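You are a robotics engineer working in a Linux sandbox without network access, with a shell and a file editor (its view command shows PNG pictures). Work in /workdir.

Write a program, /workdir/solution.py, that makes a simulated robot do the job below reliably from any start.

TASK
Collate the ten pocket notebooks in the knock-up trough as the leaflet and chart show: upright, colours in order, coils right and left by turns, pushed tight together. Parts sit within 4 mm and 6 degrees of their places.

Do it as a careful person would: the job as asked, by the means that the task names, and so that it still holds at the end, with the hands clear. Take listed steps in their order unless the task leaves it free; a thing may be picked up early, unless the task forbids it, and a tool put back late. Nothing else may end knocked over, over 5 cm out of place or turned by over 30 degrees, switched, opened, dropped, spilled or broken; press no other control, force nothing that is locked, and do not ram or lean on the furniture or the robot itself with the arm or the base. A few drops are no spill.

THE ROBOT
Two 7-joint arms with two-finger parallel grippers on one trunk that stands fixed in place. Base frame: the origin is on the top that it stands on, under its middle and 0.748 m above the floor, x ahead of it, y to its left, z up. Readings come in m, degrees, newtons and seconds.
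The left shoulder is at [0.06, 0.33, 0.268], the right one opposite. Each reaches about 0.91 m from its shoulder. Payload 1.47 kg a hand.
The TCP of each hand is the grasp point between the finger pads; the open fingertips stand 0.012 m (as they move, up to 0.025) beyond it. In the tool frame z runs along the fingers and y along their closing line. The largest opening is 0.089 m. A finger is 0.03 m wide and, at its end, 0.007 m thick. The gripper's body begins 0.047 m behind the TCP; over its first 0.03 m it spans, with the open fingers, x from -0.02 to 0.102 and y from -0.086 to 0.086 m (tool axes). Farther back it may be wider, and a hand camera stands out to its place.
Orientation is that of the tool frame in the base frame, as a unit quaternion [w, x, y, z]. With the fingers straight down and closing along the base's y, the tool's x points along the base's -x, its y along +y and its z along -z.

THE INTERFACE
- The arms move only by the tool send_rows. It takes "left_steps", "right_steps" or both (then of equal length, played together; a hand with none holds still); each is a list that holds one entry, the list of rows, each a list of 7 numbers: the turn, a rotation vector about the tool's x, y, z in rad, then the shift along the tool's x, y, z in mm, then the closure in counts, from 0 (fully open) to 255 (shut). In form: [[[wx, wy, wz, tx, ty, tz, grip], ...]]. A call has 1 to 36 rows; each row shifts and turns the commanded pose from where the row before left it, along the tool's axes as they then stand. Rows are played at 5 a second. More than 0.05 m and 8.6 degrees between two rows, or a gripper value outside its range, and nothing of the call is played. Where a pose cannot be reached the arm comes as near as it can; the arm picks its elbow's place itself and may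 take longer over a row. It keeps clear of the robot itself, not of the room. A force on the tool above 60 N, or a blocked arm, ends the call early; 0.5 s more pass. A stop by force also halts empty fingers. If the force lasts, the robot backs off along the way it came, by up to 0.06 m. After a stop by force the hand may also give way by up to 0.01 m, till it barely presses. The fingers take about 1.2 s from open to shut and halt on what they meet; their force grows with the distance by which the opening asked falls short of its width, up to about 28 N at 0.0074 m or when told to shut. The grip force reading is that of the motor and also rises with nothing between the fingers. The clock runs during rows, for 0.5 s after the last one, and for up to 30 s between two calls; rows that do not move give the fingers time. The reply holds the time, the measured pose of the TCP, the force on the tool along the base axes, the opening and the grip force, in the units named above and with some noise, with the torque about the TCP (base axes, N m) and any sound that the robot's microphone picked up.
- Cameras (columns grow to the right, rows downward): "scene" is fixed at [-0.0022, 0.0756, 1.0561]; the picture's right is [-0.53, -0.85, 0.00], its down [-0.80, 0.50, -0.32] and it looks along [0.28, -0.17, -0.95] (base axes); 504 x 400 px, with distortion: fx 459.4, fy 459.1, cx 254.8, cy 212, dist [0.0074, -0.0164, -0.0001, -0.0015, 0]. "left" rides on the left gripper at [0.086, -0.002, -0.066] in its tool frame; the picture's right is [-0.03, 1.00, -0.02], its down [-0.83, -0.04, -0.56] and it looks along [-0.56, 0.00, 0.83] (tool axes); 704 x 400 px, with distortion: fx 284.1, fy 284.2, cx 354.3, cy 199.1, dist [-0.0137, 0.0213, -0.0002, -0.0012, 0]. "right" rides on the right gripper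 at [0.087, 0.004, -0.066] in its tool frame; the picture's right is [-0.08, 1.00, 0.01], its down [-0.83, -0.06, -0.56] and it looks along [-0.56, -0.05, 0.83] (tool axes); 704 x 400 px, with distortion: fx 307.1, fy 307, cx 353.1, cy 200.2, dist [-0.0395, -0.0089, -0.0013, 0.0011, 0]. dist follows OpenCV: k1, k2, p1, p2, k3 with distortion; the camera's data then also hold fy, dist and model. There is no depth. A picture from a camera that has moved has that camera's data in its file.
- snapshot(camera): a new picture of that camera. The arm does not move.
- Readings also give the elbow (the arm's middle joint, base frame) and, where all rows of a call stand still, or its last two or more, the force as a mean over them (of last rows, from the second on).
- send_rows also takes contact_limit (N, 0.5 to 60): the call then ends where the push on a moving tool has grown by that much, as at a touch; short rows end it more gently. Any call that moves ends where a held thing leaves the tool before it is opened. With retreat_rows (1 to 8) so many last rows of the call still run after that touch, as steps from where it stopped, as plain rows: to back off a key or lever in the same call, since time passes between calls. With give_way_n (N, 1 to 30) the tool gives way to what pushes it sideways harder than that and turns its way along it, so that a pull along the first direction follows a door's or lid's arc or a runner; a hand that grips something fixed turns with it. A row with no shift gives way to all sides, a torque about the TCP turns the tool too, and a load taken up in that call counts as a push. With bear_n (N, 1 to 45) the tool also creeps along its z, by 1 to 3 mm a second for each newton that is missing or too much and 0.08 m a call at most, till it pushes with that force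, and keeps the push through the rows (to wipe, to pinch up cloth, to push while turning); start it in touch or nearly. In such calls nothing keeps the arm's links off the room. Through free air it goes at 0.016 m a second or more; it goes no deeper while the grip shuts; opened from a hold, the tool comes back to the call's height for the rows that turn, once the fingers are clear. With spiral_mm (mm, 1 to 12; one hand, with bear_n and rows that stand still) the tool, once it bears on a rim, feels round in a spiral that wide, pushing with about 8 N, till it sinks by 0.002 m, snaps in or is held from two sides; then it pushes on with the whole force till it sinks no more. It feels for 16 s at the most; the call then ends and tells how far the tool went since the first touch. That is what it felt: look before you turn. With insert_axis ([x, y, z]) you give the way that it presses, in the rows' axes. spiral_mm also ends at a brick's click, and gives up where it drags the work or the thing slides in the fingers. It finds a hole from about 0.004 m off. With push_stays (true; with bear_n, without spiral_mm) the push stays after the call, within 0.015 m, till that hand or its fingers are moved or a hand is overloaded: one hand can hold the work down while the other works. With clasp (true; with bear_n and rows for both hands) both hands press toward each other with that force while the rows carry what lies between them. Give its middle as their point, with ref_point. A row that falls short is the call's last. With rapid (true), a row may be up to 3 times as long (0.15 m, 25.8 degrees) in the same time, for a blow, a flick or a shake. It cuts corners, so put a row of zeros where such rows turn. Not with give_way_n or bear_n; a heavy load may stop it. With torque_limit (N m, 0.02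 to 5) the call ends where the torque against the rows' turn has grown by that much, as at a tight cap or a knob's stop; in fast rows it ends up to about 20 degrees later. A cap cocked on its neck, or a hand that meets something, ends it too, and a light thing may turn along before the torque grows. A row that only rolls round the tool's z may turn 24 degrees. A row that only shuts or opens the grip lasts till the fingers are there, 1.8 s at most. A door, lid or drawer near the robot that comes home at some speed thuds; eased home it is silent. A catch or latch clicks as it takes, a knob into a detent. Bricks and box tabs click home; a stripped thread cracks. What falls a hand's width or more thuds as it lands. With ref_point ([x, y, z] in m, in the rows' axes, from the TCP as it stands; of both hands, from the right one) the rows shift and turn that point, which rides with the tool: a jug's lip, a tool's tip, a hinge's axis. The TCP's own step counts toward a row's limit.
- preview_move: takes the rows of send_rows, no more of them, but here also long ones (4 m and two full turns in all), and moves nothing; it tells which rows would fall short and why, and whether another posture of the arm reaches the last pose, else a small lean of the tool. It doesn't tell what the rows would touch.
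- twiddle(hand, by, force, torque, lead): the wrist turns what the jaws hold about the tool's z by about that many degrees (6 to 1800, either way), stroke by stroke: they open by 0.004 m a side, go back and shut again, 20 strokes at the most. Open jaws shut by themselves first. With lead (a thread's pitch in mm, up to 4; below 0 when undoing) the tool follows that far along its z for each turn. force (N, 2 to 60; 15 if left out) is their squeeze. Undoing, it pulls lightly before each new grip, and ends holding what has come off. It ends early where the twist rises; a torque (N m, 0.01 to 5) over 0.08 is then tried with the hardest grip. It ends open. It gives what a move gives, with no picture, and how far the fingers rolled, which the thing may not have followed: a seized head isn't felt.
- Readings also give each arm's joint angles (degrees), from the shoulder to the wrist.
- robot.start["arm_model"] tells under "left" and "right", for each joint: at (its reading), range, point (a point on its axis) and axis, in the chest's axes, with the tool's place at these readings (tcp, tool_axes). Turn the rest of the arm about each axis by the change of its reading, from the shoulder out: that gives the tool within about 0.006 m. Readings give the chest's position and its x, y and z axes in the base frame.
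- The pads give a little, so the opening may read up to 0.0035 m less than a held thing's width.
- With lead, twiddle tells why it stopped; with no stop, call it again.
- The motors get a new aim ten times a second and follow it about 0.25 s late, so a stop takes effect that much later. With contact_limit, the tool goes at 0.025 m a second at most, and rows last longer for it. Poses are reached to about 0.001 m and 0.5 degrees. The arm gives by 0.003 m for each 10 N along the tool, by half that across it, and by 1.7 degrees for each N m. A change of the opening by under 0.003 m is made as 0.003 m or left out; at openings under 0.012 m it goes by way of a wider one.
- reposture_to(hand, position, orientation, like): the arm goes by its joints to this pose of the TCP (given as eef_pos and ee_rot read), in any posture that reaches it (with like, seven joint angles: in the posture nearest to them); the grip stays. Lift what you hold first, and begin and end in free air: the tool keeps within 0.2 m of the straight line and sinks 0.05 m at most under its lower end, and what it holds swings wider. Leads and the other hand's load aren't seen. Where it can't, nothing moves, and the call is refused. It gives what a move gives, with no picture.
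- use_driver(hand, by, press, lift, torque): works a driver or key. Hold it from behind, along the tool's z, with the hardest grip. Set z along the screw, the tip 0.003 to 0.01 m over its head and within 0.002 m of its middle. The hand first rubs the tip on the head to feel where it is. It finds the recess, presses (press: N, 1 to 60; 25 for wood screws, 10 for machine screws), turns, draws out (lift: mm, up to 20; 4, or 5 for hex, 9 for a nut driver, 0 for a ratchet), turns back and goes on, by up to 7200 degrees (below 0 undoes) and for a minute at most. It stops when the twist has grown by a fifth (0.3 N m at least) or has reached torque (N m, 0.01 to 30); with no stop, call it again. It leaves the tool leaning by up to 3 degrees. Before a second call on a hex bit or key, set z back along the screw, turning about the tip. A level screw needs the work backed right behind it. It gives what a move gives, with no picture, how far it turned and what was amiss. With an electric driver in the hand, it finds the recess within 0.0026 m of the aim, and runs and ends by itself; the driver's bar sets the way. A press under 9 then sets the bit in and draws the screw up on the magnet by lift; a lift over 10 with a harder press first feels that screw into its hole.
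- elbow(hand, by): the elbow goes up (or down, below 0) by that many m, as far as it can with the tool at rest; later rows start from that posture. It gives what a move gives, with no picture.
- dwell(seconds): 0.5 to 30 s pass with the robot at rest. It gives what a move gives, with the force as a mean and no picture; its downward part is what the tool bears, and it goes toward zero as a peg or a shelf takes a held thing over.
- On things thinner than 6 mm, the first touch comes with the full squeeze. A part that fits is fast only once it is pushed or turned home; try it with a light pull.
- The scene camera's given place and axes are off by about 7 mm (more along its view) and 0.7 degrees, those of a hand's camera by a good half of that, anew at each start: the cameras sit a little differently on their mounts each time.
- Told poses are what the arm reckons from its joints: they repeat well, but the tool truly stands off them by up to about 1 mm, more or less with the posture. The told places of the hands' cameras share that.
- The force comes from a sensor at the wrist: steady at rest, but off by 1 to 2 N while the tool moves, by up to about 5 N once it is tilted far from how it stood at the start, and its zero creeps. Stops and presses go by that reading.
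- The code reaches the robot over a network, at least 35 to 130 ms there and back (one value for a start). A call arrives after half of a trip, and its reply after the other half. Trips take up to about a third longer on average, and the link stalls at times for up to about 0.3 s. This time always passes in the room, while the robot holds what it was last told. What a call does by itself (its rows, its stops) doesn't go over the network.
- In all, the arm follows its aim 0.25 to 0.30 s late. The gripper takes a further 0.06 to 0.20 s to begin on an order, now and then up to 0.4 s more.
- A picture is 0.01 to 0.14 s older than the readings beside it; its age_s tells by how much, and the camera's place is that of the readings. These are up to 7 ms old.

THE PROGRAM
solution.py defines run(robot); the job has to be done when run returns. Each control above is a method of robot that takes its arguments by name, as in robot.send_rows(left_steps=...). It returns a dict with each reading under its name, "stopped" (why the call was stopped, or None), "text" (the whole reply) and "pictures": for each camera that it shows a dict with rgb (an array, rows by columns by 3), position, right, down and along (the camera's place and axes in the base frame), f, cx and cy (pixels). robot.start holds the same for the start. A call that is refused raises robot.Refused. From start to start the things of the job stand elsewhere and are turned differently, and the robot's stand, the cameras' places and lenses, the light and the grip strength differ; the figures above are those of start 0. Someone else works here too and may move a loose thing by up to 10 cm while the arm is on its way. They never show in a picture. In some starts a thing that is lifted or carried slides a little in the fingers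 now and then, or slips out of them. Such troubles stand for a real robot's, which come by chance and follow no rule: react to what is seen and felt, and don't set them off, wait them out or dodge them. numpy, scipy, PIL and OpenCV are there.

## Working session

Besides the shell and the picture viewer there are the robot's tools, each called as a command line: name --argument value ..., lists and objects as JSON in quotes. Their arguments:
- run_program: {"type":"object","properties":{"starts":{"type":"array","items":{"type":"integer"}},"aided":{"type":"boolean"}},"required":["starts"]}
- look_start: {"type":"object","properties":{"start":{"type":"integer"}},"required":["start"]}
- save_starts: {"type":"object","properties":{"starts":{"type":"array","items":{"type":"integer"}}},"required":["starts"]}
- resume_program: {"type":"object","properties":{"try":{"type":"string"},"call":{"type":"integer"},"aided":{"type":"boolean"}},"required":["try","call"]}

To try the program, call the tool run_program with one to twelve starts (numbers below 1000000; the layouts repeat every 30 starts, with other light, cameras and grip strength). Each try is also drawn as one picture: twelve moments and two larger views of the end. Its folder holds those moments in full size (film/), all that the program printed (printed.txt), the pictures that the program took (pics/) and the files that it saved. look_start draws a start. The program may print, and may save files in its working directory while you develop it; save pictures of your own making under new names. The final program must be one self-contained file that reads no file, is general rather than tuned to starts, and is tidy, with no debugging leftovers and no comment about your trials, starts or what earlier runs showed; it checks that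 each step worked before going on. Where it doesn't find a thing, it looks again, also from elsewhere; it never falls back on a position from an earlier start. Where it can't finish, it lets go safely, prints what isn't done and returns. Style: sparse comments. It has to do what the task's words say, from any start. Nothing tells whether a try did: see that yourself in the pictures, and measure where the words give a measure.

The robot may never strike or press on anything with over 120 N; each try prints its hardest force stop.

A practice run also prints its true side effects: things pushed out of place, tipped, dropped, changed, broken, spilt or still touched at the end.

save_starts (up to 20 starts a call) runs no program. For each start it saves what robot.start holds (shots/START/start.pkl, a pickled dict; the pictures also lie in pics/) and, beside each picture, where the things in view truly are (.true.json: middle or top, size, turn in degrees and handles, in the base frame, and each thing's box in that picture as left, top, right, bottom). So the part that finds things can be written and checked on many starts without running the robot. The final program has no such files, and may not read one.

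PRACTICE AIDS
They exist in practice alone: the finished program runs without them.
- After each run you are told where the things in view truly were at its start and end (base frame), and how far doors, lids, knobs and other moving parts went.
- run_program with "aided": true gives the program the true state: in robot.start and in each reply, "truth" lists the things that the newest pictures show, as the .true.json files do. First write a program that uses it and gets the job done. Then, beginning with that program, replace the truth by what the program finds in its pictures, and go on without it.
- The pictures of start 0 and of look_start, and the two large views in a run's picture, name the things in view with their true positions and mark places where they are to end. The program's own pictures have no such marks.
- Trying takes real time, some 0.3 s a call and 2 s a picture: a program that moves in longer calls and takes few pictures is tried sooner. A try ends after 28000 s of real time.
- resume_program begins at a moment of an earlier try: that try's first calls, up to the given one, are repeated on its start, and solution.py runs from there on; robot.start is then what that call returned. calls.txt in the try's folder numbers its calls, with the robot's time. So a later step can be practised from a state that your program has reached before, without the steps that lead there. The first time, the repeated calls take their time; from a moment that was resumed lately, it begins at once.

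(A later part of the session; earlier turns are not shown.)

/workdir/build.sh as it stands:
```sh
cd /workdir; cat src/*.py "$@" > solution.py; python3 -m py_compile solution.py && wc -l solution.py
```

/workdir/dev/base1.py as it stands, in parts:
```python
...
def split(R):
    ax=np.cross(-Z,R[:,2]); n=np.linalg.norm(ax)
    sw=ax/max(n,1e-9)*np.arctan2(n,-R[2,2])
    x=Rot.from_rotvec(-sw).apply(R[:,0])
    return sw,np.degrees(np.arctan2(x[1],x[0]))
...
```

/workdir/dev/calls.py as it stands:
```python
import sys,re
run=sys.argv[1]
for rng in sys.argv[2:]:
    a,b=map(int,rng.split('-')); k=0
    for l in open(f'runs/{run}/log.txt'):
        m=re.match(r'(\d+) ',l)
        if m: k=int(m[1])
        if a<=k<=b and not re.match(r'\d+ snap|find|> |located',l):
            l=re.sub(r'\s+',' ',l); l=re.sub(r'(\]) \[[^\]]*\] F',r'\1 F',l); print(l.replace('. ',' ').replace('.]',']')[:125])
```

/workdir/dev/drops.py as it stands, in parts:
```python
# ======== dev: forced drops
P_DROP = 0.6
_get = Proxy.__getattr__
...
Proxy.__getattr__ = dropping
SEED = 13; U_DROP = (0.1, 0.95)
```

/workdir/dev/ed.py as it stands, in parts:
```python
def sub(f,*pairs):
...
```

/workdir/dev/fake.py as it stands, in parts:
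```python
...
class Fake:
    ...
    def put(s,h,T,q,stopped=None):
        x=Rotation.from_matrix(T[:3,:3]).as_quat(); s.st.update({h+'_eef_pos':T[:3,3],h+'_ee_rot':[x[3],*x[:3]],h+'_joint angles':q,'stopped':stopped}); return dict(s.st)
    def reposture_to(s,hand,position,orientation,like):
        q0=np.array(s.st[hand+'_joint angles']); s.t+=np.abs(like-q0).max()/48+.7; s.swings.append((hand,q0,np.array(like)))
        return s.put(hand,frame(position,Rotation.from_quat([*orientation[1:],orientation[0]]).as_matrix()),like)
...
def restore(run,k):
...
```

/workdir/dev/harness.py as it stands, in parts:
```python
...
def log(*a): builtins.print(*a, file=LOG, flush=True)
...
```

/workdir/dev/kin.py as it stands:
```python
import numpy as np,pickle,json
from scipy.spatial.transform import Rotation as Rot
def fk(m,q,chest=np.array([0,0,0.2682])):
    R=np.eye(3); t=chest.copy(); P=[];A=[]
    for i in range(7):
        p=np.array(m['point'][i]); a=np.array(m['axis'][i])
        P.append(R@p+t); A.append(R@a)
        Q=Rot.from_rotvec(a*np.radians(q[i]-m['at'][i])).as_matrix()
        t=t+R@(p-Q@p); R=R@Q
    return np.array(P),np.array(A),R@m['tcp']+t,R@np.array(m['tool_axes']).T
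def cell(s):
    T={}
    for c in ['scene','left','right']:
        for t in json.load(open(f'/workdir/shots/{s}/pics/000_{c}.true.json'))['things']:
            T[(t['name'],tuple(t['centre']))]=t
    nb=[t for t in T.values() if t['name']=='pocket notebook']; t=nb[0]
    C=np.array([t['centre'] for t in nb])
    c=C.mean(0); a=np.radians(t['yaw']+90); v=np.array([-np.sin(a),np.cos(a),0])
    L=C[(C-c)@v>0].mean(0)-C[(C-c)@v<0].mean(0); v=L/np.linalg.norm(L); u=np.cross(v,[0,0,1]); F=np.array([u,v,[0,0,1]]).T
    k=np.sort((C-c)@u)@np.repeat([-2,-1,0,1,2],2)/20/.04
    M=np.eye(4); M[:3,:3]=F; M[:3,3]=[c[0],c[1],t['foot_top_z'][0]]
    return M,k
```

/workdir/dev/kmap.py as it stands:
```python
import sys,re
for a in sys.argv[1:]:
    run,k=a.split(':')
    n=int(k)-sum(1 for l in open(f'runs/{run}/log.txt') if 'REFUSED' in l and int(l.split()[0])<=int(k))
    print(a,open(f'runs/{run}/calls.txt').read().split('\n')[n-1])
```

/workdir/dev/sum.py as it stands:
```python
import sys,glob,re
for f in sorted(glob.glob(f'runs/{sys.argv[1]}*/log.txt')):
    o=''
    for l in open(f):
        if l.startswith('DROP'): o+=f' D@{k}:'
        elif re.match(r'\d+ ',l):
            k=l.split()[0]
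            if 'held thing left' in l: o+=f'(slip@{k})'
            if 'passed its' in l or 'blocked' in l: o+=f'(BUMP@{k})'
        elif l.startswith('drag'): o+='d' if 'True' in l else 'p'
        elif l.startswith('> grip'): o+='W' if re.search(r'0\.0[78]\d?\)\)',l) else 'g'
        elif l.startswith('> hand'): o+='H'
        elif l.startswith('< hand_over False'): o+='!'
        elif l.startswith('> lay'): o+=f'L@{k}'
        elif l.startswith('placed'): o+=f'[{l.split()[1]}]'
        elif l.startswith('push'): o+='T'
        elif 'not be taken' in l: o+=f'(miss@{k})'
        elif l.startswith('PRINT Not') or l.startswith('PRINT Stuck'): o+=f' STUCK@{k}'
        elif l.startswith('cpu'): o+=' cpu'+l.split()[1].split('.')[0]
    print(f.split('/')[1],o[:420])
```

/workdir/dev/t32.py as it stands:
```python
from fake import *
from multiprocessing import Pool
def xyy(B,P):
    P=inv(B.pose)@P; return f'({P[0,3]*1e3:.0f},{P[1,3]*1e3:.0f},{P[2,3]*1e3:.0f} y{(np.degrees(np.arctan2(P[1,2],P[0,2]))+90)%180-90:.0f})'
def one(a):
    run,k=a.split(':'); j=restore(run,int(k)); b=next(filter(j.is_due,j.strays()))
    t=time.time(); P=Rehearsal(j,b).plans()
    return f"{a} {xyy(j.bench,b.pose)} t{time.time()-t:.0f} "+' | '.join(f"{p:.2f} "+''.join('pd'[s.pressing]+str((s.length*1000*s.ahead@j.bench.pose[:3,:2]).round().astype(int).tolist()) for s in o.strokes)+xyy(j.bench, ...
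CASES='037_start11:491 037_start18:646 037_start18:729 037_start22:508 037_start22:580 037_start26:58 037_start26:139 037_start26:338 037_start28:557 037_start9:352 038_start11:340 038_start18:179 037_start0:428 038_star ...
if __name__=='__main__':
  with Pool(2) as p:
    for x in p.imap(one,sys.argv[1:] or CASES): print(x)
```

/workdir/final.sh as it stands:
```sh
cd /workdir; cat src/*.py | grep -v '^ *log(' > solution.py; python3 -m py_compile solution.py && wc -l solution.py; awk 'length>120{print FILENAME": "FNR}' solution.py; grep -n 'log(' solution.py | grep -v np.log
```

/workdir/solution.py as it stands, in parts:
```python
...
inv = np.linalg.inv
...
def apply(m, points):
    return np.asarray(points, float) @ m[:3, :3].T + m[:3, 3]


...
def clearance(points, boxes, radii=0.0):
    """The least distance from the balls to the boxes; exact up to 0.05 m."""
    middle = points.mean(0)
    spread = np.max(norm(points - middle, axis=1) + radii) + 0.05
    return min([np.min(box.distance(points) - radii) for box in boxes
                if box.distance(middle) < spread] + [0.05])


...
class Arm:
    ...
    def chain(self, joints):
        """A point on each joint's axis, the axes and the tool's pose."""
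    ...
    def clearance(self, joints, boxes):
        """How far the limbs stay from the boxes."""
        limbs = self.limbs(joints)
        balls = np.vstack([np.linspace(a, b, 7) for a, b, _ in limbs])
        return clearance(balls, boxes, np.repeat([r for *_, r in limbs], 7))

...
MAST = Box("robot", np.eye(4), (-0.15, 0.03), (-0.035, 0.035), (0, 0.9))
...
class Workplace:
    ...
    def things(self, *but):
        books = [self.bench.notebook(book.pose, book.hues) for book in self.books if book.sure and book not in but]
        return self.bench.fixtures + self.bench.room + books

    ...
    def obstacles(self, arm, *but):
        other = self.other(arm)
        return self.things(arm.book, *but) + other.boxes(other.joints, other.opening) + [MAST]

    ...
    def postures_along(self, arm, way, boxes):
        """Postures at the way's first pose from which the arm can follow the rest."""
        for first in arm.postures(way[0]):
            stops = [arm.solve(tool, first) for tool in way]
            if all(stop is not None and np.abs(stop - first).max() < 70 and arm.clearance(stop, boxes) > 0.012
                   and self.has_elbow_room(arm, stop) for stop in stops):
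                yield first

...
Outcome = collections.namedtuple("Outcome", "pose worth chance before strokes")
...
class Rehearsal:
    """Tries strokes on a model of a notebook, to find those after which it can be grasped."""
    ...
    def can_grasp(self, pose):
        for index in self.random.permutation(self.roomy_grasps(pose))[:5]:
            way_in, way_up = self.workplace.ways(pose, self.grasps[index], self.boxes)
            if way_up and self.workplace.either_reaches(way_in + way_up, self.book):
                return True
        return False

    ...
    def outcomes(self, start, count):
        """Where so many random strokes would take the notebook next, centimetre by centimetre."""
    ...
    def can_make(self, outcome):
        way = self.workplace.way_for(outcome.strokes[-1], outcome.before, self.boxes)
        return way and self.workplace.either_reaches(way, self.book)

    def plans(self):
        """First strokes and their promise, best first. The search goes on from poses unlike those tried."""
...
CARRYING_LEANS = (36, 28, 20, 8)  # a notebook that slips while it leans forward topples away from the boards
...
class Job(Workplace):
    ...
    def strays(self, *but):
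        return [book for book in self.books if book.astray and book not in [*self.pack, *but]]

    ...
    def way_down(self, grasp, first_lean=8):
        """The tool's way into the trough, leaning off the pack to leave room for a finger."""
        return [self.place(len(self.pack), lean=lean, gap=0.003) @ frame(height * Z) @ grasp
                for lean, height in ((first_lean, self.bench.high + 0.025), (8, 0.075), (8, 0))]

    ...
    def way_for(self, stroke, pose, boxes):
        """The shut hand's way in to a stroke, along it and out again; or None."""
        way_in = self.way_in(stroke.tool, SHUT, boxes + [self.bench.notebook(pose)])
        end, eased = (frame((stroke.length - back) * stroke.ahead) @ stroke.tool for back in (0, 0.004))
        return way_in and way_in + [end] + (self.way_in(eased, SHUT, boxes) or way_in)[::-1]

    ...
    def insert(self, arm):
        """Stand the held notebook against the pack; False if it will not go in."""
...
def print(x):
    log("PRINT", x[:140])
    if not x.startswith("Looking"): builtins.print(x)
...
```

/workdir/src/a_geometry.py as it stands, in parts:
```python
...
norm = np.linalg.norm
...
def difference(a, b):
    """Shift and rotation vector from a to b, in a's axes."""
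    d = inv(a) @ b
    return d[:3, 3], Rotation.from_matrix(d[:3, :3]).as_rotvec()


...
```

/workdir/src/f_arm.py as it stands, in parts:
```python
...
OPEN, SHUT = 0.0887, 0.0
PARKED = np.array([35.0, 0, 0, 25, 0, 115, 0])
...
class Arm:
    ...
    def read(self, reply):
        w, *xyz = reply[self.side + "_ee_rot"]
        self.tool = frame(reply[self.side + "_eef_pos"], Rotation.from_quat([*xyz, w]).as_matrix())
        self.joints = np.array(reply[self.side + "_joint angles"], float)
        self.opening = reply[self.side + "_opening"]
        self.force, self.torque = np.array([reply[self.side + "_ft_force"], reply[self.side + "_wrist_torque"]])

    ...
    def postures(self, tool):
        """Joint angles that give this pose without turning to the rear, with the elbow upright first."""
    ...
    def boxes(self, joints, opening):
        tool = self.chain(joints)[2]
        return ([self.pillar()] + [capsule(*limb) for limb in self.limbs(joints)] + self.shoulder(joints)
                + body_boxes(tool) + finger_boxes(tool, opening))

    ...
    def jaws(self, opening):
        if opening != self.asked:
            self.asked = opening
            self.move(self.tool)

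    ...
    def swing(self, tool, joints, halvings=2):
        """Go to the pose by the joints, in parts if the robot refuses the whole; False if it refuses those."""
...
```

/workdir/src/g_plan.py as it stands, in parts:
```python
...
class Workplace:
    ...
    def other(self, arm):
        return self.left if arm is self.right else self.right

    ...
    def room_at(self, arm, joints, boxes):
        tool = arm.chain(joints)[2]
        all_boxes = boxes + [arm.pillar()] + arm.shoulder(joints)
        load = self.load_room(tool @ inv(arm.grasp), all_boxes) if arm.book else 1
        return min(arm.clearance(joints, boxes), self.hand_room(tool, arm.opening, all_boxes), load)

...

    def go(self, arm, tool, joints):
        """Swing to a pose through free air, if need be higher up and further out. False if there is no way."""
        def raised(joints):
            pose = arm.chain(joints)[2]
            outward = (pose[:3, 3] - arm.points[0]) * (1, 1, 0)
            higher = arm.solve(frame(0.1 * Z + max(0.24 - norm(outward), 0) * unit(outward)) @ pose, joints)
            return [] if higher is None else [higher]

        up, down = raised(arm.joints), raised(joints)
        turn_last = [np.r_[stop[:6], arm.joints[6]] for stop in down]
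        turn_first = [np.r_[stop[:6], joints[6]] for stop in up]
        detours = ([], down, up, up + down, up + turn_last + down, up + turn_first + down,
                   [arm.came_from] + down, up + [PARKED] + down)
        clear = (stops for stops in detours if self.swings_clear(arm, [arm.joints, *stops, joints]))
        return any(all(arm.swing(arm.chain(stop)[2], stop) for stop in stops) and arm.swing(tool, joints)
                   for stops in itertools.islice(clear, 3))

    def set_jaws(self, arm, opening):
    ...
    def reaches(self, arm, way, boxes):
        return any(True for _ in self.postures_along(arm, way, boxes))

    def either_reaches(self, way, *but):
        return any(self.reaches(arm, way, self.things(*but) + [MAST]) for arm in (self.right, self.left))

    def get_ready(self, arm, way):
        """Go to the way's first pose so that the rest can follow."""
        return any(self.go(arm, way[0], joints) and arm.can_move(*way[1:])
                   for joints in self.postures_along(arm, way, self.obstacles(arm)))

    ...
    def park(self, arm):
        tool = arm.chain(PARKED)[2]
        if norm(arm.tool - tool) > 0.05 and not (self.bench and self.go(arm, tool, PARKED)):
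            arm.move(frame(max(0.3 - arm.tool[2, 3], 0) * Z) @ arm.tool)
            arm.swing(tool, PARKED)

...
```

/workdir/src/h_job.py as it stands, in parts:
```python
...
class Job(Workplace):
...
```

```bash
cd /workdir && sh final.sh; cmp solution.py runs/041_start200/solution.py && echo same; cp solution.py final_v3.py; cp -r src src_v3; cat > /tmp/t.py <<'EOF'
import sys; sys.path.insert(0,'dev')
from t32 import *
np.set_printoptions(precision=3)
j=restore('042_start14',557); a=j.left; B=inv(j.bench.pose)
Q=[[3,-61,16,161,74,74,-16],[0,-63,20,161,75,75,-14],[-1,-69,26,161,75,72,-4]]
for lean in CARRYING_LEANS: Q+=list(j.postures_along(a,j.way_down(a.grasp,lean),j.obstacles(a)))[:1]
for q in Q:
    q=np.array(q,float); P,A,T=a.chain(q)
    print(q.round(),'elbow',apply(B,P[3]),'axis',B[:3,:3]@A[3],'wrist',apply(B,P[5]),[(b.kind,round(a.clearance(q,[b]),3)) for b in j.things()+[MAST] if a.clearance(q,[b])<0.05])
print('shoulder',apply(B,a.points[0]))
j=restore('040_start4',631); a=j.left; B=inv(j.bench.pose)
for q in ([30,-46,18,168,97,43,-95],[24,-48,23,169,96,48,-92],[88,-35,-36,166,125,14,-143]):
    P,A,T=a.chain(np.array(q,float)); print('4: elbow',apply(B,P[3]),'axis',B[:3,:3]@A[3])
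j=restore('042_start25',612); b=next(filter(j.is_due,j.strays())); R=Rehearsal(j,b)
O=list(R.outcomes(Outcome(b.pose,0,1,None,[]),600)); O.sort(key=lambda o:-o.worth)
print(len(O),[(xyy(j.bench,o.pose),round(o.worth,2),bool(j.way_for(o.strokes[-1],o.before,R.boxes)),bool(R.can_make(o)),R.can_grasp(o.pose)) for o in O[:60:8]])
print([(round(p,2),xyy(j.bench,o.pose)) for p,o in R.plans()][:5])
EOF
python3 /tmp/t.py; tail -12 runs/042_start25/log.txt | cut -c1-220
```

```text
1588 solution.py
same
[  3. -61.  16. 161.  74.  74. -16.] elbow [-0.21   0.501  0.448] axis [0.657 0.714 0.241] wrist [0.046 0.261 0.458] [('wall', np.float64(-0.006))]
[  0. -63.  20. 161.  75.  75. -14.] elbow [-0.224  0.491  0.438] axis [0.626 0.718 0.305] wrist [0.036 0.256 0.457] [('wall', np.float64(0.004)), ('cover', np.float64(0.046))]
[ -1. -69.  26. 161.  75.  72.  -4.] elbow [-0.244  0.492  0.41 ] axis [0.594 0.692 0.409] wrist [0.006 0.25  0.458] [('wall', np.float64(0.003)), ('cover', np.float64(0.034))]
[ 14. -24.  35. 123.  14.  78. 165.] elbow [-0.089  0.417  0.546] axis [0.952 0.196 0.235] wrist [-0.019  0.073  0.547] [('cover', np.float64(0.013))]
[ 41. -15.   0. 121.  12.  78. 160.] elbow [-0.02   0.407  0.558] axis [0.956 0.294 0.   ] wrist [0.084 0.071 0.541] [('cover', np.float64(-0.008))]
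shoulder [-0.011  0.381  0.261]
4: elbow [-0.243  0.513  0.499] axis [0.804 0.551 0.222]
4: elbow [-0.264  0.5    0.491] axis [0.761 0.58  0.29 ]
4: elbow [-0.048  0.531  0.524] axis [ 0.885  0.32  -0.337]
1777 [('(-202,15,-6 y-1)', 0.94, True, False, True), ('(-170,15,-6 y-1)', 0.94, False, False, True), ('(-186,20,-6 y7)', 0.93, True, True, False), ('(-159,17,-6 y-5)', 0.93, True, True, True), ('(-151,18,-6 y-6)', 0.93, False, False, True), ('(-176,18,-6 y1)', 0.93, True, False, True), ('(-151,15,-6 y-5)', 0.92, False, False, True), ('(-209,17,-6 y-13)', 0.92, True, False, True)]
[(np.float64(0.74), '(-179,20,-6 y1)'), (np.float64(0.73), '(-183,17,-6 y2)'), (np.float64(0.73), '(-181,18,-6 y3)'), (np.float64(0.71), '(-212,24,-6 y-20)'), (np.float64(0.7), '(-173,19,-7 y-5)')]
> pick 612  
< pick False cpu 3
> slide 612  
613 repost r 1551.0 [ -15. -154.  757.] [ 36.   0.  -1.  25.  -0. 115.   0.] F [-2.3, 0.2, -1.1] o 0.0883 
614 send_r l 1553.0 [143.  60. 757.] [ 43.  -1.  -8.  27.  -0. 114.   0.] F [0.5, 0.0, 0.6] o 0.0 
< slide False cpu 0
> pick 614  
< pick False cpu 3
> slide 614  
< slide False cpu 0
PRINT Not done: the next notebook cannot be grasped; 7 of 10 notebooks are in the pack.
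cpu 900.073324274
```

```bash
cd /workdir && cat > /tmp/t.py <<'EOF'
import sys; sys.path.insert(0,'dev')
from t32 import *
np.set_printoptions(precision=3)
j=restore('042_start14',555); a=j.left; B=inv(j.bench.pose)
j.park(j.right); n=len(j.robot.swings)
print([lean for lean in CARRYING_LEANS if len(j.robot.swings)==n and j.get_ready(a,j.way_down(a.grasp,lean))])
for h,q0,q1 in j.robot.swings[n:]:
    print(h,q0.round(),q1.round(),[round(a.clearance(q,j.bench.room)*1e3) for q in np.linspace(q0,q1,11)])
j=restore('042_start25',612); b=next(filter(j.is_due,j.strays())); R=Rehearsal(j,b); j.park(j.right); j.left.jaws(0); j.right.jaws(0)
for p,o in R.plans()[:10:3]:
    way=j.way_for(o.strokes[0],b.pose,R.boxes)
    for a in (j.right,j.left):
        for q in j.postures_along(a,way,j.things(b)+[MAST]):
            print(a.side,q.round(),[(i,x.kind,round(j.room_at(a,q,[x]),3)) for i,x in enumerate(j.obstacles(a)) if j.room_at(a,q,[x])<0.015][:4],len(j.obstacles(a)),j.reaches(a,way,j.obstacles(a)))
EOF
python3 /tmp/t.py
```

```text
[20]
left [ -7. -34.   7. 146.  77. 102. -40.] [ 14. -24.  35. 123.  14.  78. 165.] [50, 50, 50, 50, 50, 50, 50, 50, 50, 50, 50]
left [ 63.  68.  35.  50. -36. 122. 145.] [(41, 'robot', np.float64(-0.002))] 64 False
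```

```bash
cd /workdir && cat > dev/swings.py <<'EOF'
from fake import *
np.set_printoptions(precision=2)
j=restore('042_start14',555)
def dev(a,q0,q1):
    P=np.array([a.chain(q)[2][:3,3] for q in np.linspace(q0,q1,13)]); L=np.linspace(P[0],P[-1],60)
    return norm(P[:,None]-L,axis=2).min(1).max(), min(P[0,2],P[-1,2])-P[:,2].min()
print(dev(j.left,[-7,-34,7,146,77,102,-40],[14,-24,35,123,14,78,165]),dev(j.right,[-61,13,-21,88,-7,96,-79],[-162,25,-35,151,-15,78,-157]))
# swings that ended early show where the arm really was
for f in sorted(glob.glob('runs/0[34]*/log.txt')):
    prev={}
    for l in open(f):
        m=re.match(r'(\d+) (\w+) (\w) (\S+) \[(.*?)\] \[(.*?)\] F .* o \S+ (.*)',l)
        if not m: continue
        q=np.array(m[6].split(),float)
        if m[2]=='repost' and m[7].strip() and 'held thing' not in m[7] : print(f[5:17],m[1],prev.get(m[3]),q,m[7][:40])
        prev[m[3]]=q
R=[];F=[]
for f in sorted(glob.glob('runs/042*/log.txt')):
    prev={}
    for l in open(f):
        m=re.match(r'(\d+) reposture_to (\w)\w+ \[(.*?)\] REFUSED',l)
        if m: F.append(dev(j.left if m[2]=='l' else j.right,prev[m[2]],np.array(m[3].split(),float))); continue
        m=re.match(r'(\d+) (\w+) (\w) (\S+) \[(.*?)\] \[(.*?)\] F',l)
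        if not m: continue
        q=np.array(m[6].split(),float)
        if m[2]=='repost' and m[3] in prev: R.append(dev(j.left if m[3]=='l' else j.right,prev[m[3]],q)+(np.abs(q-prev[m[3]])[:6].max(),))
        prev[m[3]]=q
R=np.array(R); print(len(R),np.percentile(R,(50,75,90,95,99,100),axis=0).T); print(len(F),np.array(F)[:24].T)
EOF
python3 dev/swings.py
```

```text
(np.float64(0.038411977793524676), np.float64(0.011925024963885367)) (np.float64(0.27628650241298114), np.float64(0.0007006683663374896))
040_start8/l 234 [-61.  13. -21.  88.  -7.  96. -79.] [-103.   22.  -18.  136.  -14.   78. -115.]  force on the tool passed its limit at 1
042_start14/ 557 [ -7. -34.   7. 146.  77. 102. -40.] [  3. -61.  16. 161.  74.  74. -16.] arm was blocked (forearm on something ou
042_start14/ 558 [  3. -61.  16. 161.  74.  74. -16.] [  0. -63.  20. 161.  75.  75. -14.] arm was blocked (forearm on something ou
042_start14/ 559 [  0. -63.  20. 161.  75.  75. -14.] [ -1. -69.  26. 161.  75.  72.  -4.] arm was blocked (forearm on something ou
1564 [[  0.01   0.03   0.09   0.11   0.17   0.21]
 [  0.     0.     0.     0.01   0.02   0.08]
 [ 41.    72.   114.   130.   143.   148.  ]]
30 [[0.02 0.02 0.06 0.09 0.01 0.04 0.01 0.   0.07 0.01 0.09 0.02 0.07 0.05 0.01 0.09 0.02 0.06 0.03 0.01 0.   0.   0.25 0.08]
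 [0.   0.   0.   0.01 0.   0.   0.   0.   0.   0.   0.06 0.   0.   0.   0.   0.06 0.   0.03 0.   0.   0.   0.   0.   0.  ]]
```

```bash
cd /workdir && cat > /tmp/t.py <<'EOF'
import sys; sys.path.insert(0,'dev')
from t32 import *
np.set_printoptions(precision=3)
for k in (555,557,558):
    j=restore('042_start14',k); a=j.left; j.park(j.right); n=len(j.robot.swings)
    print(k,a.joints,[round(np.degrees(norm(difference(a.tool,j.way_down(a.grasp,l)[0])[1]))) for l in CARRYING_LEANS])
    print([lean for lean in CARRYING_LEANS if len(j.robot.swings)==n and j.get_ready(a,j.way_down(a.grasp,lean))],[q1.round() for h,q0,q1 in j.robot.swings[n:]])
print(a.grasp[:3].round(2).tolist()); print([[q.round() for q in a.postures(j.way_down(a.grasp,l)[0])] for l in (36,)])
EOF
python3 /tmp/t.py; python3 dev/calls.py 042_start14 549-563 | cut -c1-110; grep -E '^(555|56[0-3]) ' runs/042_start14/log.txt | cut -c1-100
```

```text
555 [ -6.8 -34.4   7.4 146.5  76.7 101.9 -40.2] [153, 156, 158, 162]
[20] [array([ 14., -24.,  35., 123.,  14.,  78., 165.])]
557 [  3.2 -61.2  16.3 160.7  74.3  74.3 -16.1] [133, 136, 138, 142]
[20] [array([ 14., -24.,  35., 123.,  14.,  78., 165.])]
558 [  0.2 -63.2  19.9 160.7  75.2  75.1 -13.8] [131, 133, 136, 140]
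[20] [array([ 14., -24.,  35., 123.,  14.,  78., 165.])]
[[0.0, 1.0, 0.0, 0.0], [1.0, 0.0, 0.0, 0.0], [0.0, 0.0, -1.0, 0.06]]
[[array([  77.,  -15.,    0.,  121.,  -15.,   79., -158.]), array([ 117.,  -18.,  -35.,  120.,  -25.,   83., -149.])]]
549 repost l 1601.3 [ 97 89 406] F [-0.8, -0.4, 1.0] o 0.0226 
551 send_r l 1602.1 [ 75 69 401] F [-0.8, -0.3, 0.9] o 0.0226 
552 send_r l 1604.3 [ 47 42 392] F [-0.9, -0.4, 0.8] o 0.0226 
553 send_r l 1605.7 [ 47 42 392] F [-1.0, -0.3, 0.8] o 0.0081 
554 send_r r 1606.7 [ -8 -2 395] F [0.1, -0.6, -0.3] o 0.0888 
555 send_r r 1608.5 [-42 -10 456] F [0.4, -1.0, 0.1] o 0.0888 
556 repost r 1611.3 [ -15 -161 756] F [0.0, -0.6, 0.3] o 0.0888 
557 repost l 1613.4 [ 13 41 328] F [-0.7, -0.3, 0.8] o 0.0081 arm was blocked (forearm on something outside); 
PRINT Looking again: stopped (left hand): the arm was blocked (forearm on something outside); the commanded po
558 repost l 1615.4 [ 13 39 323] F [-0.7, -0.5, 0.8] o 0.0081 arm was blocked (forearm on something outside); 
PRINT Looking again: stopped (left hand): the arm was blocked (forearm on something outside); the commanded po
559 repost l 1617.8 [ 8 36 309] F [-0.6, -0.4, 1.0] o 0.0081 arm was blocked (forearm on something outside); t
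PRINT Not done: stopped (left hand): the arm was blocked (forearm on something outside); the commanded pose is
560 repost l 1622.4 [-149 -80 209] F [-0.7, -0.3, 0.7] o 0.0081 
562 send_r l 1623.7 [-149 -80 119] F [-0.8, 0.1, 1.1] o 0.0081 
563 send_r l 1625.6 [-148 -81 87] F [0.1, 0.5, 3.9] o 0.0081 
555 send_r r 1608.5 [-42. -10. 456.] [ 62. -42.   2. 124.  -8.  69. -10.] F [0.4, -1.0, 0.1] o 0.088
560 repost l 1622.4 [-149.  -80.  209.] [ 23.   4.  37. 122.  44.  62. 157.] F [-0.7, -0.3, 0.7] o 0
562 send_r l 1623.7 [-149.  -80.  119.] [ 25.  14.  37. 127.  44.  49. 150.] F [-0.8, 0.1, 1.1] o 0.
563 send_r l 1625.6 [-148.  -81.   87.] [ 26.  19.  36. 127.  44.  45. 148.] F [0.1, 0.5, 3.9] o 0.0
```

```bash
cd /workdir && cat > /tmp/x.py <<'EOF'

def log(*a): pass
def run(robot):
    j = Job(robot); a = j.left; j.park(a); j.park(j.right); a.jaws(0.008)
    A, B = np.array([-6.8,-34.4,7.4,146.5,76.7,101.9,-40.2]), np.array([14.,-24,35,123,14,78,165]); t = [0]
    def to(q):
        T = a.chain(q)[2]; *xyz, w = Rotation.from_matrix(T[:3, :3]).as_quat().tolist()
        try:
            r = robot.reposture_to(hand='left', position=T[:3, 3].tolist(), orientation=[w, *xyz], like=q.tolist())
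            print(round(r['time'] - t[0], 1), q.round(), np.round(r['left_joint angles']), r['stopped']); t[0] = r['time']; a.read(r)
        except robot.Refused as e: print(q.round(), 'refused')
    to(A)
    for q in np.linspace(A, B, 5)[1:]: to(q)
    to(A); to(B); to(A); to(B - [0, 0, 0, 0, 0, 0, 12])
EOF
sh build.sh /tmp/x.py
```

```text
1608 solution.py
```

run_program --starts '[5]' --aided true

```text
start 5: the program ran to its end; ended at 40 s after 14 calls; force stops 0; side effects: none; picture: runs/043_start5/film.png
truly, at the start (base frame, m): pocket notebook middle [0.354, 0.229, 0.068], turned -103.0 degrees; pocket notebook middle [0.392, 0.221, 0.068], turned -103.0 degrees; pocket notebook middle [0.43, 0.212, 0.068], turned -103.0 degrees; pocket notebook middle [0.277, 0.247, 0.068], turned -103.0 degrees; pocket notebook middle [0.188, -0.143, 0.068], turned -103.0 degrees; pocket notebook middle [0.226, -0.152, 0.068], turned -103.0 degrees; pocket notebook middle [0.265, -0.161, 0.068], turned -103.0 degrees; pocket notebook middle [0.303, -0.17, 0.068], turned -103.0 degrees; pocket notebook middle [0.315, 0.238, 0.068], turned -103.0 degrees; pocket notebook middle [0.342, -0.178, 0.068], turned -103.0 degrees; collating chart middle [0.523, -0.245, 0.208], turned -103.0 degrees; leaflet middle [0.616, 0.164, 0.204], turned -103.0 degrees
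truly, at the end (base frame, m): pocket notebook middle [0.354, 0.229, 0.068], turned -103.0 degrees; pocket notebook middle [0.392, 0.221, 0.068], turned -103.0 degrees; pocket notebook middle [0.43, 0.212, 0.068], turned -103.0 degrees; pocket notebook middle [0.277, 0.247, 0.068], turned -103.0 degrees; pocket notebook middle [0.188, -0.143, 0.068], turned -103.0 degrees; pocket notebook middle [0.226, -0.152, 0.068], turned -103.0 degrees; pocket notebook middle [0.265, -0.161, 0.068], turned -103.0 degrees; pocket notebook middle [0.303, -0.17, 0.068], turned -103.0 degrees; pocket notebook middle [0.315, 0.238, 0.068], turned -103.0 degrees; pocket notebook middle [0.342, -0.178, 0.068], turned -103.0 degrees; collating chart middle [0.523, -0.245, 0.208], turned -103.0 degrees; leaflet middle [0.616, 0.164, 0.204], turned -103.0 degrees
13.8 [ -7. -34.   7. 146.  77. 102. -40.] [ -6. -35.   7. 147.  76. 101. -40.] None
1.8 [ -2. -32.  14. 141.  61.  96.  11.] [ -1. -32.  14. 141.  61.  96.  11.] None
1.8 [  4. -29.  21. 135.  45.  90.  62.] [  4. -29.  21. 135.  45.  90.  63.] None
1.9 [  9. -27.  28. 129.  30.  84. 114.] [  9. -27.  28. 129.  30.  84. 114.] None
1.8 [ 14. -24.  35. 123.  14.  78. 165.] [ 13. -24.  36. 123.  14.  78. 165.] None
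4.8 [ -7. -34.   7. 146.  77. 102. -40.] [ -5. -34.   6. 146.  76. 101. -40.] None
5.0 [ 14. -24.  35. 123.  14.  78. 165.] [ 13. -24.  36. 123.  15.  78. 164.] None
4.8 [ -7. -34.   7. 146.  77. 102. -40.] [ -5. -34.   6. 146.  76. 101. -40.] None
4.6 [ 14. -24.  35. 123.  14.  78. 153.] [ 13. -24.  36. 123.  14.  78. 153.] None
```

```bash
cd /workdir && cat > /tmp/t.py <<'EOF'
import sys; sys.path.insert(0,'dev')
from t32 import *
np.set_printoptions(precision=3)
j=restore('042_start14',555); a=j.left; B=inv(j.bench.pose)
q=np.array([39,-2,-4,28,0,114,0.]); j.right.read(j.robot.put('right',j.right.chain(q)[2],q))
for l in CARRYING_LEANS:
    W=j.way_down(a.grasp,l); print(l,apply(B,W[0][:3,3]),[q.round(1) for q in j.postures_along(a,W,j.obstacles(a))])
EOF
python3 /tmp/t.py; grep -n "" runs/042_start14/log.txt | grep -A9 '^[0-9]*:555 ' | cut -c1-130; grep -c REFUSED runs/042_start14/log.txt; python3 dev/kmap.py 042_start14:555 042_start14:557; grep -E '^(54[3-9]) ' runs/042_start14/log.txt | cut -c1-100
```

```text
36 [-0.075  0.     0.291] []
28 [-0.038  0.     0.299] []
20 [0.001 0.    0.301] [array([ 14. , -24.1,  35. , 122.7,  13.9,  77.8, 165.3])]
8 [0.058 0.    0.294] [array([ 41.2, -15.4,   0. , 121. ,  11.7,  78.3, 160.1]), array([  0.3, -19.2,  35. , 120.2,  22. ,  81.7, 150.6])]
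759:555 send_r r 1608.5 [-42. -10. 456.] [ 62. -42.   2. 124.  -8.  69. -10.] F [0.4, -1.0, 0.1] o 0.0888 
760:> insert 555 left 
761:556 repost r 1611.3 [ -15. -161.  756.] [ 39.  -2.  -4.  28.   0. 114.   0.] F [0.0, -0.6, 0.3] o 0.0888 
762:557 repost l 1613.4 [ 13.  41. 328.] [  3. -61.  16. 161.  74.  74. -16.] F [-0.7, -0.3, 0.8] o 0.0081 arm was blocked (forear
763:PRINT Looking again: stopped (left hand): the arm was blocked (forearm on something outside); the commanded pose is now the me
764:> insert 557 left 
765:558 repost l 1615.4 [ 13.  39. 323.] [  0. -63.  20. 161.  75.  75. -14.] F [-0.7, -0.5, 0.8] o 0.0081 arm was blocked (forear
766:PRINT Looking again: stopped (left hand): the arm was blocked (forearm on something outside); the commanded pose is now the me
767:> insert 558 left 
768:559 repost l 1617.8 [  8.  36. 309.] [ -1. -69.  26. 161.  75.  72.  -4.] F [-0.6, -0.4, 1.0] o 0.0081 arm was blocked (forear
2
042_start14:555 553 1608.5 s send_rows
042_start14:557 555 1613.4 s reposture_to
543 repost r 1592.8 [-68.  -2. 316.] [ 71. -50.  -1. 151. -16.  52. -13.] F [0.1, -0.6, -0.6] o 0.07
545 repost r 1594.7 [-68.  -2. 316.] [ 70. -50.   0. 152. -14.  52. -15.] F [0.0, -0.6, -0.4] o 0.07
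547 repost r 1598.1 [ -8.  -2. 396.] [ 62. -38.   0. 133.  -9.  57.  -9.] F [0.3, -0.9, -0.5] o 0.07
549 repost l 1601.3 [ 97.  89. 406.] [-11. -29.  -1. 141.  68. 110. -42.] F [-0.8, -0.4, 1.0] o 0.02
```

```bash
cd /workdir && sed -i 's/to(A); to(B); to(A); to(B - .*/to(A); to(B)/; s/\[14.,-24,35,123,14,78,165\]/[14.,-24.1,35,122.7,13.9,77.8,165.3]/' /tmp/x.py && sh build.sh /tmp/x.py
```

```text
1608 solution.py
```

run_program --starts '[14]' --aided true

```text
start 14: the program ran to its end; ended at 31 s after 12 calls; force stops 0; side effects: none; picture: runs/044_start14/film.png
truly, at the start (base frame, m): pocket notebook middle [0.163, 0.182, 0.07], turned -58.0 degrees; pocket notebook middle [0.197, 0.203, 0.07], turned -58.0 degrees; pocket notebook middle [0.231, 0.224, 0.07], turned -58.0 degrees; pocket notebook middle [0.095, 0.139, 0.07], turned -58.0 degrees; pocket notebook middle [0.306, -0.2, 0.07], turned -58.0 degrees; pocket notebook middle [0.34, -0.179, 0.07], turned -58.0 degrees; pocket notebook middle [0.374, -0.158, 0.07], turned -58.0 degrees; pocket notebook middle [0.408, -0.137, 0.07], turned -58.0 degrees; pocket notebook middle [0.129, 0.161, 0.07], turned -58.0 degrees; pocket notebook middle [0.442, -0.116, 0.07], turned -58.0 degrees; leaflet middle [0.396, 0.32, 0.215], turned -58.0 degrees; collating chart middle [0.617, -0.037, 0.204], turned -58.0 degrees
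truly, at the end (base frame, m): pocket notebook middle [0.163, 0.182, 0.07], turned -58.0 degrees; pocket notebook middle [0.197, 0.203, 0.07], turned -58.0 degrees; pocket notebook middle [0.231, 0.224, 0.07], turned -58.0 degrees; pocket notebook middle [0.095, 0.139, 0.07], turned -58.0 degrees; pocket notebook middle [0.306, -0.2, 0.07], turned -58.0 degrees; pocket notebook middle [0.34, -0.179, 0.07], turned -58.0 degrees; pocket notebook middle [0.374, -0.158, 0.07], turned -58.0 degrees; pocket notebook middle [0.408, -0.137, 0.07], turned -58.0 degrees; pocket notebook middle [0.129, 0.161, 0.07], turned -58.0 degrees; pocket notebook middle [0.442, -0.116, 0.07], turned -58.0 degrees; leaflet middle [0.396, 0.32, 0.215], turned -58.0 degrees; collating chart middle [0.617, -0.037, 0.204], turned -58.0 degrees
14.1 [ -7. -34.   7. 146.  77. 102. -40.] [ -6. -34.   6. 147.  76. 102. -40.] None
1.8 [ -2. -32.  14. 141.  61.  96.  11.] [ -2. -32.  14. 140.  61.  96.  11.] None
1.8 [  4. -29.  21. 135.  45.  90.  63.] [  4. -29.  21. 135.  45.  90.  63.] None
1.8 [  9. -27.  28. 129.  30.  84. 114.] [  9. -27.  28. 128.  30.  84. 114.] None
1.8 [ 14. -24.  35. 123.  14.  78. 165.] [ 12. -24.  36. 122.  15.  78. 165.] None
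4.8 [ -7. -34.   7. 146.  77. 102. -40.] [ -5. -34.   6. 146.  76. 101. -40.] None
4.8 [ 14. -24.  35. 123.  14.  78. 165.] [ 12. -24.  37. 122.  14.  78. 165.] None
```

```bash
cd /workdir && cat > /tmp/e.py <<'EOF'
import sys; sys.path.insert(0,'/workdir/dev')
from ed import sub
sub('/workdir/src/g_plan.py',
'''        return any(all(arm.swing(arm.chain(stop)[2], stop) for stop in stops) and arm.swing(tool, joints)
                   for stops in itertools.islice(clear, 3))
''','''        return any(self.swing_through(arm, [*stops, joints], tool) for stops in itertools.islice(clear, 3))
''',
'''    def go(self, arm''','''    def swing_through(self, arm, stops, tool):
        """Short swings leave the robot less choice of way; they serve beside the wall and after a bump."""
        stride = 60 if arm is self.left or arm.bumps else 360
        *stops, last = [joints for a, b in zip([arm.joints, *stops], stops)
                        for joints in np.linspace(a, b, int(np.abs(b - a).max() / stride) + 2)[1:]]
        return all(arm.swing(arm.chain(stop)[2], stop) for stop in stops) and arm.swing(tool, last)

    def go(self, arm''',
'''        return any(self.reaches(arm, way, self.things(*but) + [MAST]) for arm in (self.right, self.left))
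''','''        return any(self.reaches(arm, way, self.things(*but) + self.other(arm).boxes(PARKED, OPEN) + [MAST])
                   for arm in (self.right, self.left))
''')
EOF
python3 /tmp/e.py; sed -i 's/^SEED = 13/SEED = 14/; s/^P_DROP = 0.6/P_DROP = 0.4/' dev/drops.py; sh build.sh dev/harness.py dev/drops.py
```

```text
1687 solution.py
```

run_program --starts '[14,25,3,16]' --aided true

```text
start 14: the program ran to its end; ended at 1405 s after 612 calls; force stops 0; side effects: none; picture: runs/045_start14/film.png
truly, at the start (base frame, m): pocket notebook middle [0.163, 0.182, 0.07], turned -58.0 degrees; pocket notebook middle [0.197, 0.203, 0.07], turned -58.0 degrees; pocket notebook middle [0.231, 0.224, 0.07], turned -58.0 degrees; pocket notebook middle [0.095, 0.139, 0.07], turned -58.0 degrees; pocket notebook middle [0.306, -0.2, 0.07], turned -58.0 degrees; pocket notebook middle [0.34, -0.179, 0.07], turned -58.0 degrees; pocket notebook middle [0.374, -0.158, 0.07], turned -58.0 degrees; pocket notebook middle [0.408, -0.137, 0.07], turned -58.0 degrees; pocket notebook middle [0.129, 0.161, 0.07], turned -58.0 degrees; pocket notebook middle [0.442, -0.116, 0.07], turned -58.0 degrees; leaflet middle [0.396, 0.32, 0.215], turned -58.0 degrees; collating chart middle [0.617, -0.037, 0.204], turned -58.0 degrees
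truly, at the end (base frame, m): pocket notebook middle [0.31, 0.038, 0.082], turned 122.0 degrees; pocket notebook middle [0.304, 0.034, 0.084], turned -58.0 degrees; pocket notebook middle [0.298, 0.028, 0.087], turned 122.0 degrees; pocket notebook middle [0.292, 0.024, 0.09], turned -58.0 degrees; pocket notebook middle [0.284, 0.022, 0.093], turned 122.0 degrees; pocket notebook middle [0.278, 0.018, 0.095], turned -58.0 degrees; pocket notebook middle [0.272, 0.013, 0.098], turned 122.0 degrees; pocket notebook middle [0.265, 0.01, 0.101], turned -58.0 degrees; pocket notebook middle [0.26, 0.004, 0.104], turned 122.0 degrees; pocket notebook middle [0.253, 0.001, 0.106], turned -58.0 degrees

start 25: the program ran to its end; ended at 862 s after 434 calls; force stops 0; side effects: none; picture: runs/045_start25/film.png
truly, at the start (base frame, m): pocket notebook middle [0.144, 0.161, 0.069], turned -54.0 degrees; pocket notebook middle [0.176, 0.184, 0.069], turned -54.0 degrees; pocket notebook middle [0.208, 0.208, 0.069], turned -54.0 degrees; pocket notebook middle [0.08, 0.113, 0.069], turned -54.0 degrees; pocket notebook middle [0.317, -0.209, 0.069], turned -54.0 degrees; pocket notebook middle [0.349, -0.185, 0.069], turned -54.0 degrees; pocket notebook middle [0.381, -0.162, 0.069], turned -54.0 degrees; pocket notebook middle [0.414, -0.138, 0.069], turned -54.0 degrees; pocket notebook middle [0.112, 0.137, 0.069], turned -54.0 degrees; pocket notebook middle [0.446, -0.114, 0.069], turned -54.0 degrees; leaflet middle [0.367, 0.315, 0.203], turned -53.0 degrees; collating chart middle [0.606, -0.02, 0.202], turned -52.0 degrees
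truly, at the end (base frame, m): pocket notebook middle [0.299, 0.027, 0.08], turned 126.0 degrees; pocket notebook middle [0.294, 0.022, 0.083], turned -54.0 degrees; pocket notebook middle [0.287, 0.019, 0.086], turned 126.0 degrees; pocket notebook middle [0.281, 0.014, 0.089], turned -54.0 degrees; pocket notebook middle [0.276, 0.008, 0.091], turned 126.0 degrees; pocket notebook middle [0.27, 0.004, 0.094], turned -54.0 degrees; pocket notebook middle [0.264, -0.001, 0.097], turned 126.0 degrees; pocket notebook middle [0.258, -0.006, 0.1], turned -54.0 degrees; pocket notebook middle [0.251, -0.008, 0.102], turned 126.0 degrees; pocket notebook middle [0.245, -0.014, 0.105], turned -54.0 degrees

start 3: the program ran to its end; ended at 1590 s after 705 calls; force stops 0; side effects: none; picture: runs/045_start3/film.png
truly, at the start (base frame, m): pocket notebook middle [0.349, 0.13, 0.071], turned -93.0 degrees; pocket notebook middle [0.39, 0.127, 0.071], turned -93.0 degrees; pocket notebook middle [0.432, 0.125, 0.071], turned -93.0 degrees; pocket notebook middle [0.266, 0.134, 0.071], turned -93.0 degrees; pocket notebook middle [0.243, -0.265, 0.071], turned -93.0 degrees; pocket notebook middle [0.284, -0.267, 0.071], turned -93.0 degrees; pocket notebook middle [0.325, -0.27, 0.071], turned -93.0 degrees; pocket notebook middle [0.367, -0.272, 0.071], turned -93.0 degrees; pocket notebook middle [0.308, 0.132, 0.071], turned -93.0 degrees; pocket notebook middle [0.408, -0.275, 0.071], turned -93.0 degrees; collating chart middle [0.591, -0.31, 0.205], turned -93.0 degrees; leaflet middle [0.615, 0.109, 0.209], turned -93.0 degrees
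truly, at the end (base frame, m): pocket notebook middle [0.385, -0.074, 0.083], turned 87.0 degrees; pocket notebook middle [0.377, -0.074, 0.086], turned -93.0 degrees; pocket notebook middle [0.369, -0.072, 0.089], turned 87.0 degrees; pocket notebook middle [0.361, -0.072, 0.092], turned -93.0 degrees; pocket notebook middle [0.354, -0.071, 0.095], turned 87.0 degrees; pocket notebook middle [0.346, -0.07, 0.098], turned -93.0 degrees; pocket notebook middle [0.338, -0.07, 0.1], turned 87.0 degrees; pocket notebook middle [0.33, -0.071, 0.103], turned -93.0 degrees; pocket notebook middle [0.322, -0.071, 0.106], turned 87.0 degrees; pocket notebook middle [0.315, -0.067, 0.109], turned -93.0 degrees

start 16: the program ran to its end; ended at 1000 s after 492 calls; force stops 0; side effects: none; picture: runs/045_start16/film.png
truly, at the start (base frame, m): pocket notebook middle [0.235, 0.254, 0.068], turned -76.0 degrees; pocket notebook middle [0.272, 0.263, 0.068], turned -76.0 degrees; pocket notebook middle [0.31, 0.273, 0.068], turned -76.0 degrees; pocket notebook middle [0.159, 0.235, 0.068], turned -76.0 degrees; pocket notebook middle [0.256, -0.153, 0.068], turned -76.0 degrees; pocket notebook middle [0.293, -0.144, 0.068], turned -76.0 degrees; pocket notebook middle [0.331, -0.134, 0.068], turned -76.0 degrees; pocket notebook middle [0.369, -0.125, 0.068], turned -76.0 degrees; pocket notebook middle [0.197, 0.244, 0.068], turned -76.0 degrees; pocket notebook middle [0.407, -0.116, 0.068], turned -76.0 degrees; leaflet middle [0.495, 0.313, 0.211], turned -76.0 degrees; collating chart middle [0.597, -0.094, 0.216], turned -76.0 degrees
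truly, at the end (base frame, m): pocket notebook middle [0.326, 0.07, 0.079], turned 104.0 degrees; pocket notebook middle [0.319, 0.067, 0.082], turned -76.0 degrees; pocket notebook middle [0.312, 0.065, 0.085], turned 104.0 degrees; pocket notebook middle [0.305, 0.064, 0.087], turned -76.0 degrees; pocket notebook middle [0.298, 0.062, 0.09], turned 104.0 degrees; pocket notebook middle [0.29, 0.06, 0.093], turned -76.0 degrees; pocket notebook middle [0.283, 0.059, 0.095], turned 104.0 degrees; pocket notebook middle [0.276, 0.058, 0.098], turned -76.0 degrees; pocket notebook middle [0.269, 0.057, 0.101], turned 104.0 degrees; pocket notebook middle [0.262, 0.053, 0.103], turned -76.0 degrees
```

```bash
cd /workdir; ls; ls src dev; cat final.sh; python3 dev/sum.py 045
```

```text
__pycache__
build.sh
dev
final.sh
final_v1.py
final_v2.py
final_v3.py
mont.py
pics
runs
shots
solution.py
src
src_v1
src_v2
src_v3
start0
v
dev:
aided1.py
base0.py
base1.py
calls.py
dragstat.py
drops.py
ed.py
elbow.py
fake.py
fits.pkl
flat.py
geo.py
h_photo.py
harness.py
kin.py
kmap.py
lib.py
lowers.py
mkresume.py
placed.py
see.py
shape.py
shape2.py
shape3.py
shape4.py
sheet.py
show.sh
slides.pkl
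src_020
strays.py
sum.py
swings.py
t1.py
t10.py
t11.py
t12.py
t13.py
t2.py
t20.py
t21.py
t22.py
t23.py
t24.py
t25.py
t26.py
t27.py
t28.py
t3.py
t30.py
t31.py
t32.py
t33.py
t3b.py
t4.py
t5.py
t6.py
t7.py
t8.py
t9.py
trace.py
v1.py
v2.py
v3.py
v4.py
verify.py

src:
a_geometry.py
b_world.py
c_vision.py
d_read.py
e_search.py
f_arm.py
g_plan.py
g_slide.py
h_job.py
cd /workdir; cat src/*.py | grep -v '^ *log(' > solution.py; python3 -m py_compile solution.py && wc -l solution.py; awk 'length>120{print FILENAME": "FNR}' solution.py; grep -n 'log(' solution.py | grep -v np.log
045_start14 g[0]g D@45:g[1]Tg[2]g[3]Tg[4]g[5]g D@188:dgL@244 D@246:dpWHg[6]g D@340:WHgHg[7]g D@420:ppWH!L@482(slip@486)WHg!L@521WHg[8]WHg[9]T cpu479
045_start16 g[0]g D@45:g[1]g D@98:WH!L@121(slip@122)W(slip@155)W(slip@169)WHWHg[2]g[3]g[4]g[5]g D@297:pgHg[6]g[7]g D@396:WHgHg[8]g[9]T cpu226
045_start25 g(slip@25)g[0]g[1]g(slip@83)g[2]g D@122:pWHg[3]g D@215:g(slip@235)g[4]g[5]g[6]g[7]g[8]g D@353:WHgHg[9]T cpu166
045_start3 g D@26:g[0]g D@68:g[1]g D@140:dppW(slip@204)W(slip@218)WHg!L@244WHg[2]g[3]g D@327:gL@357 D@359:WHg[4]g D@418:WHg[5]g[6]g D@503:WHg[7]g D@574:ppWHg[8]WHg[9]T cpu584
```

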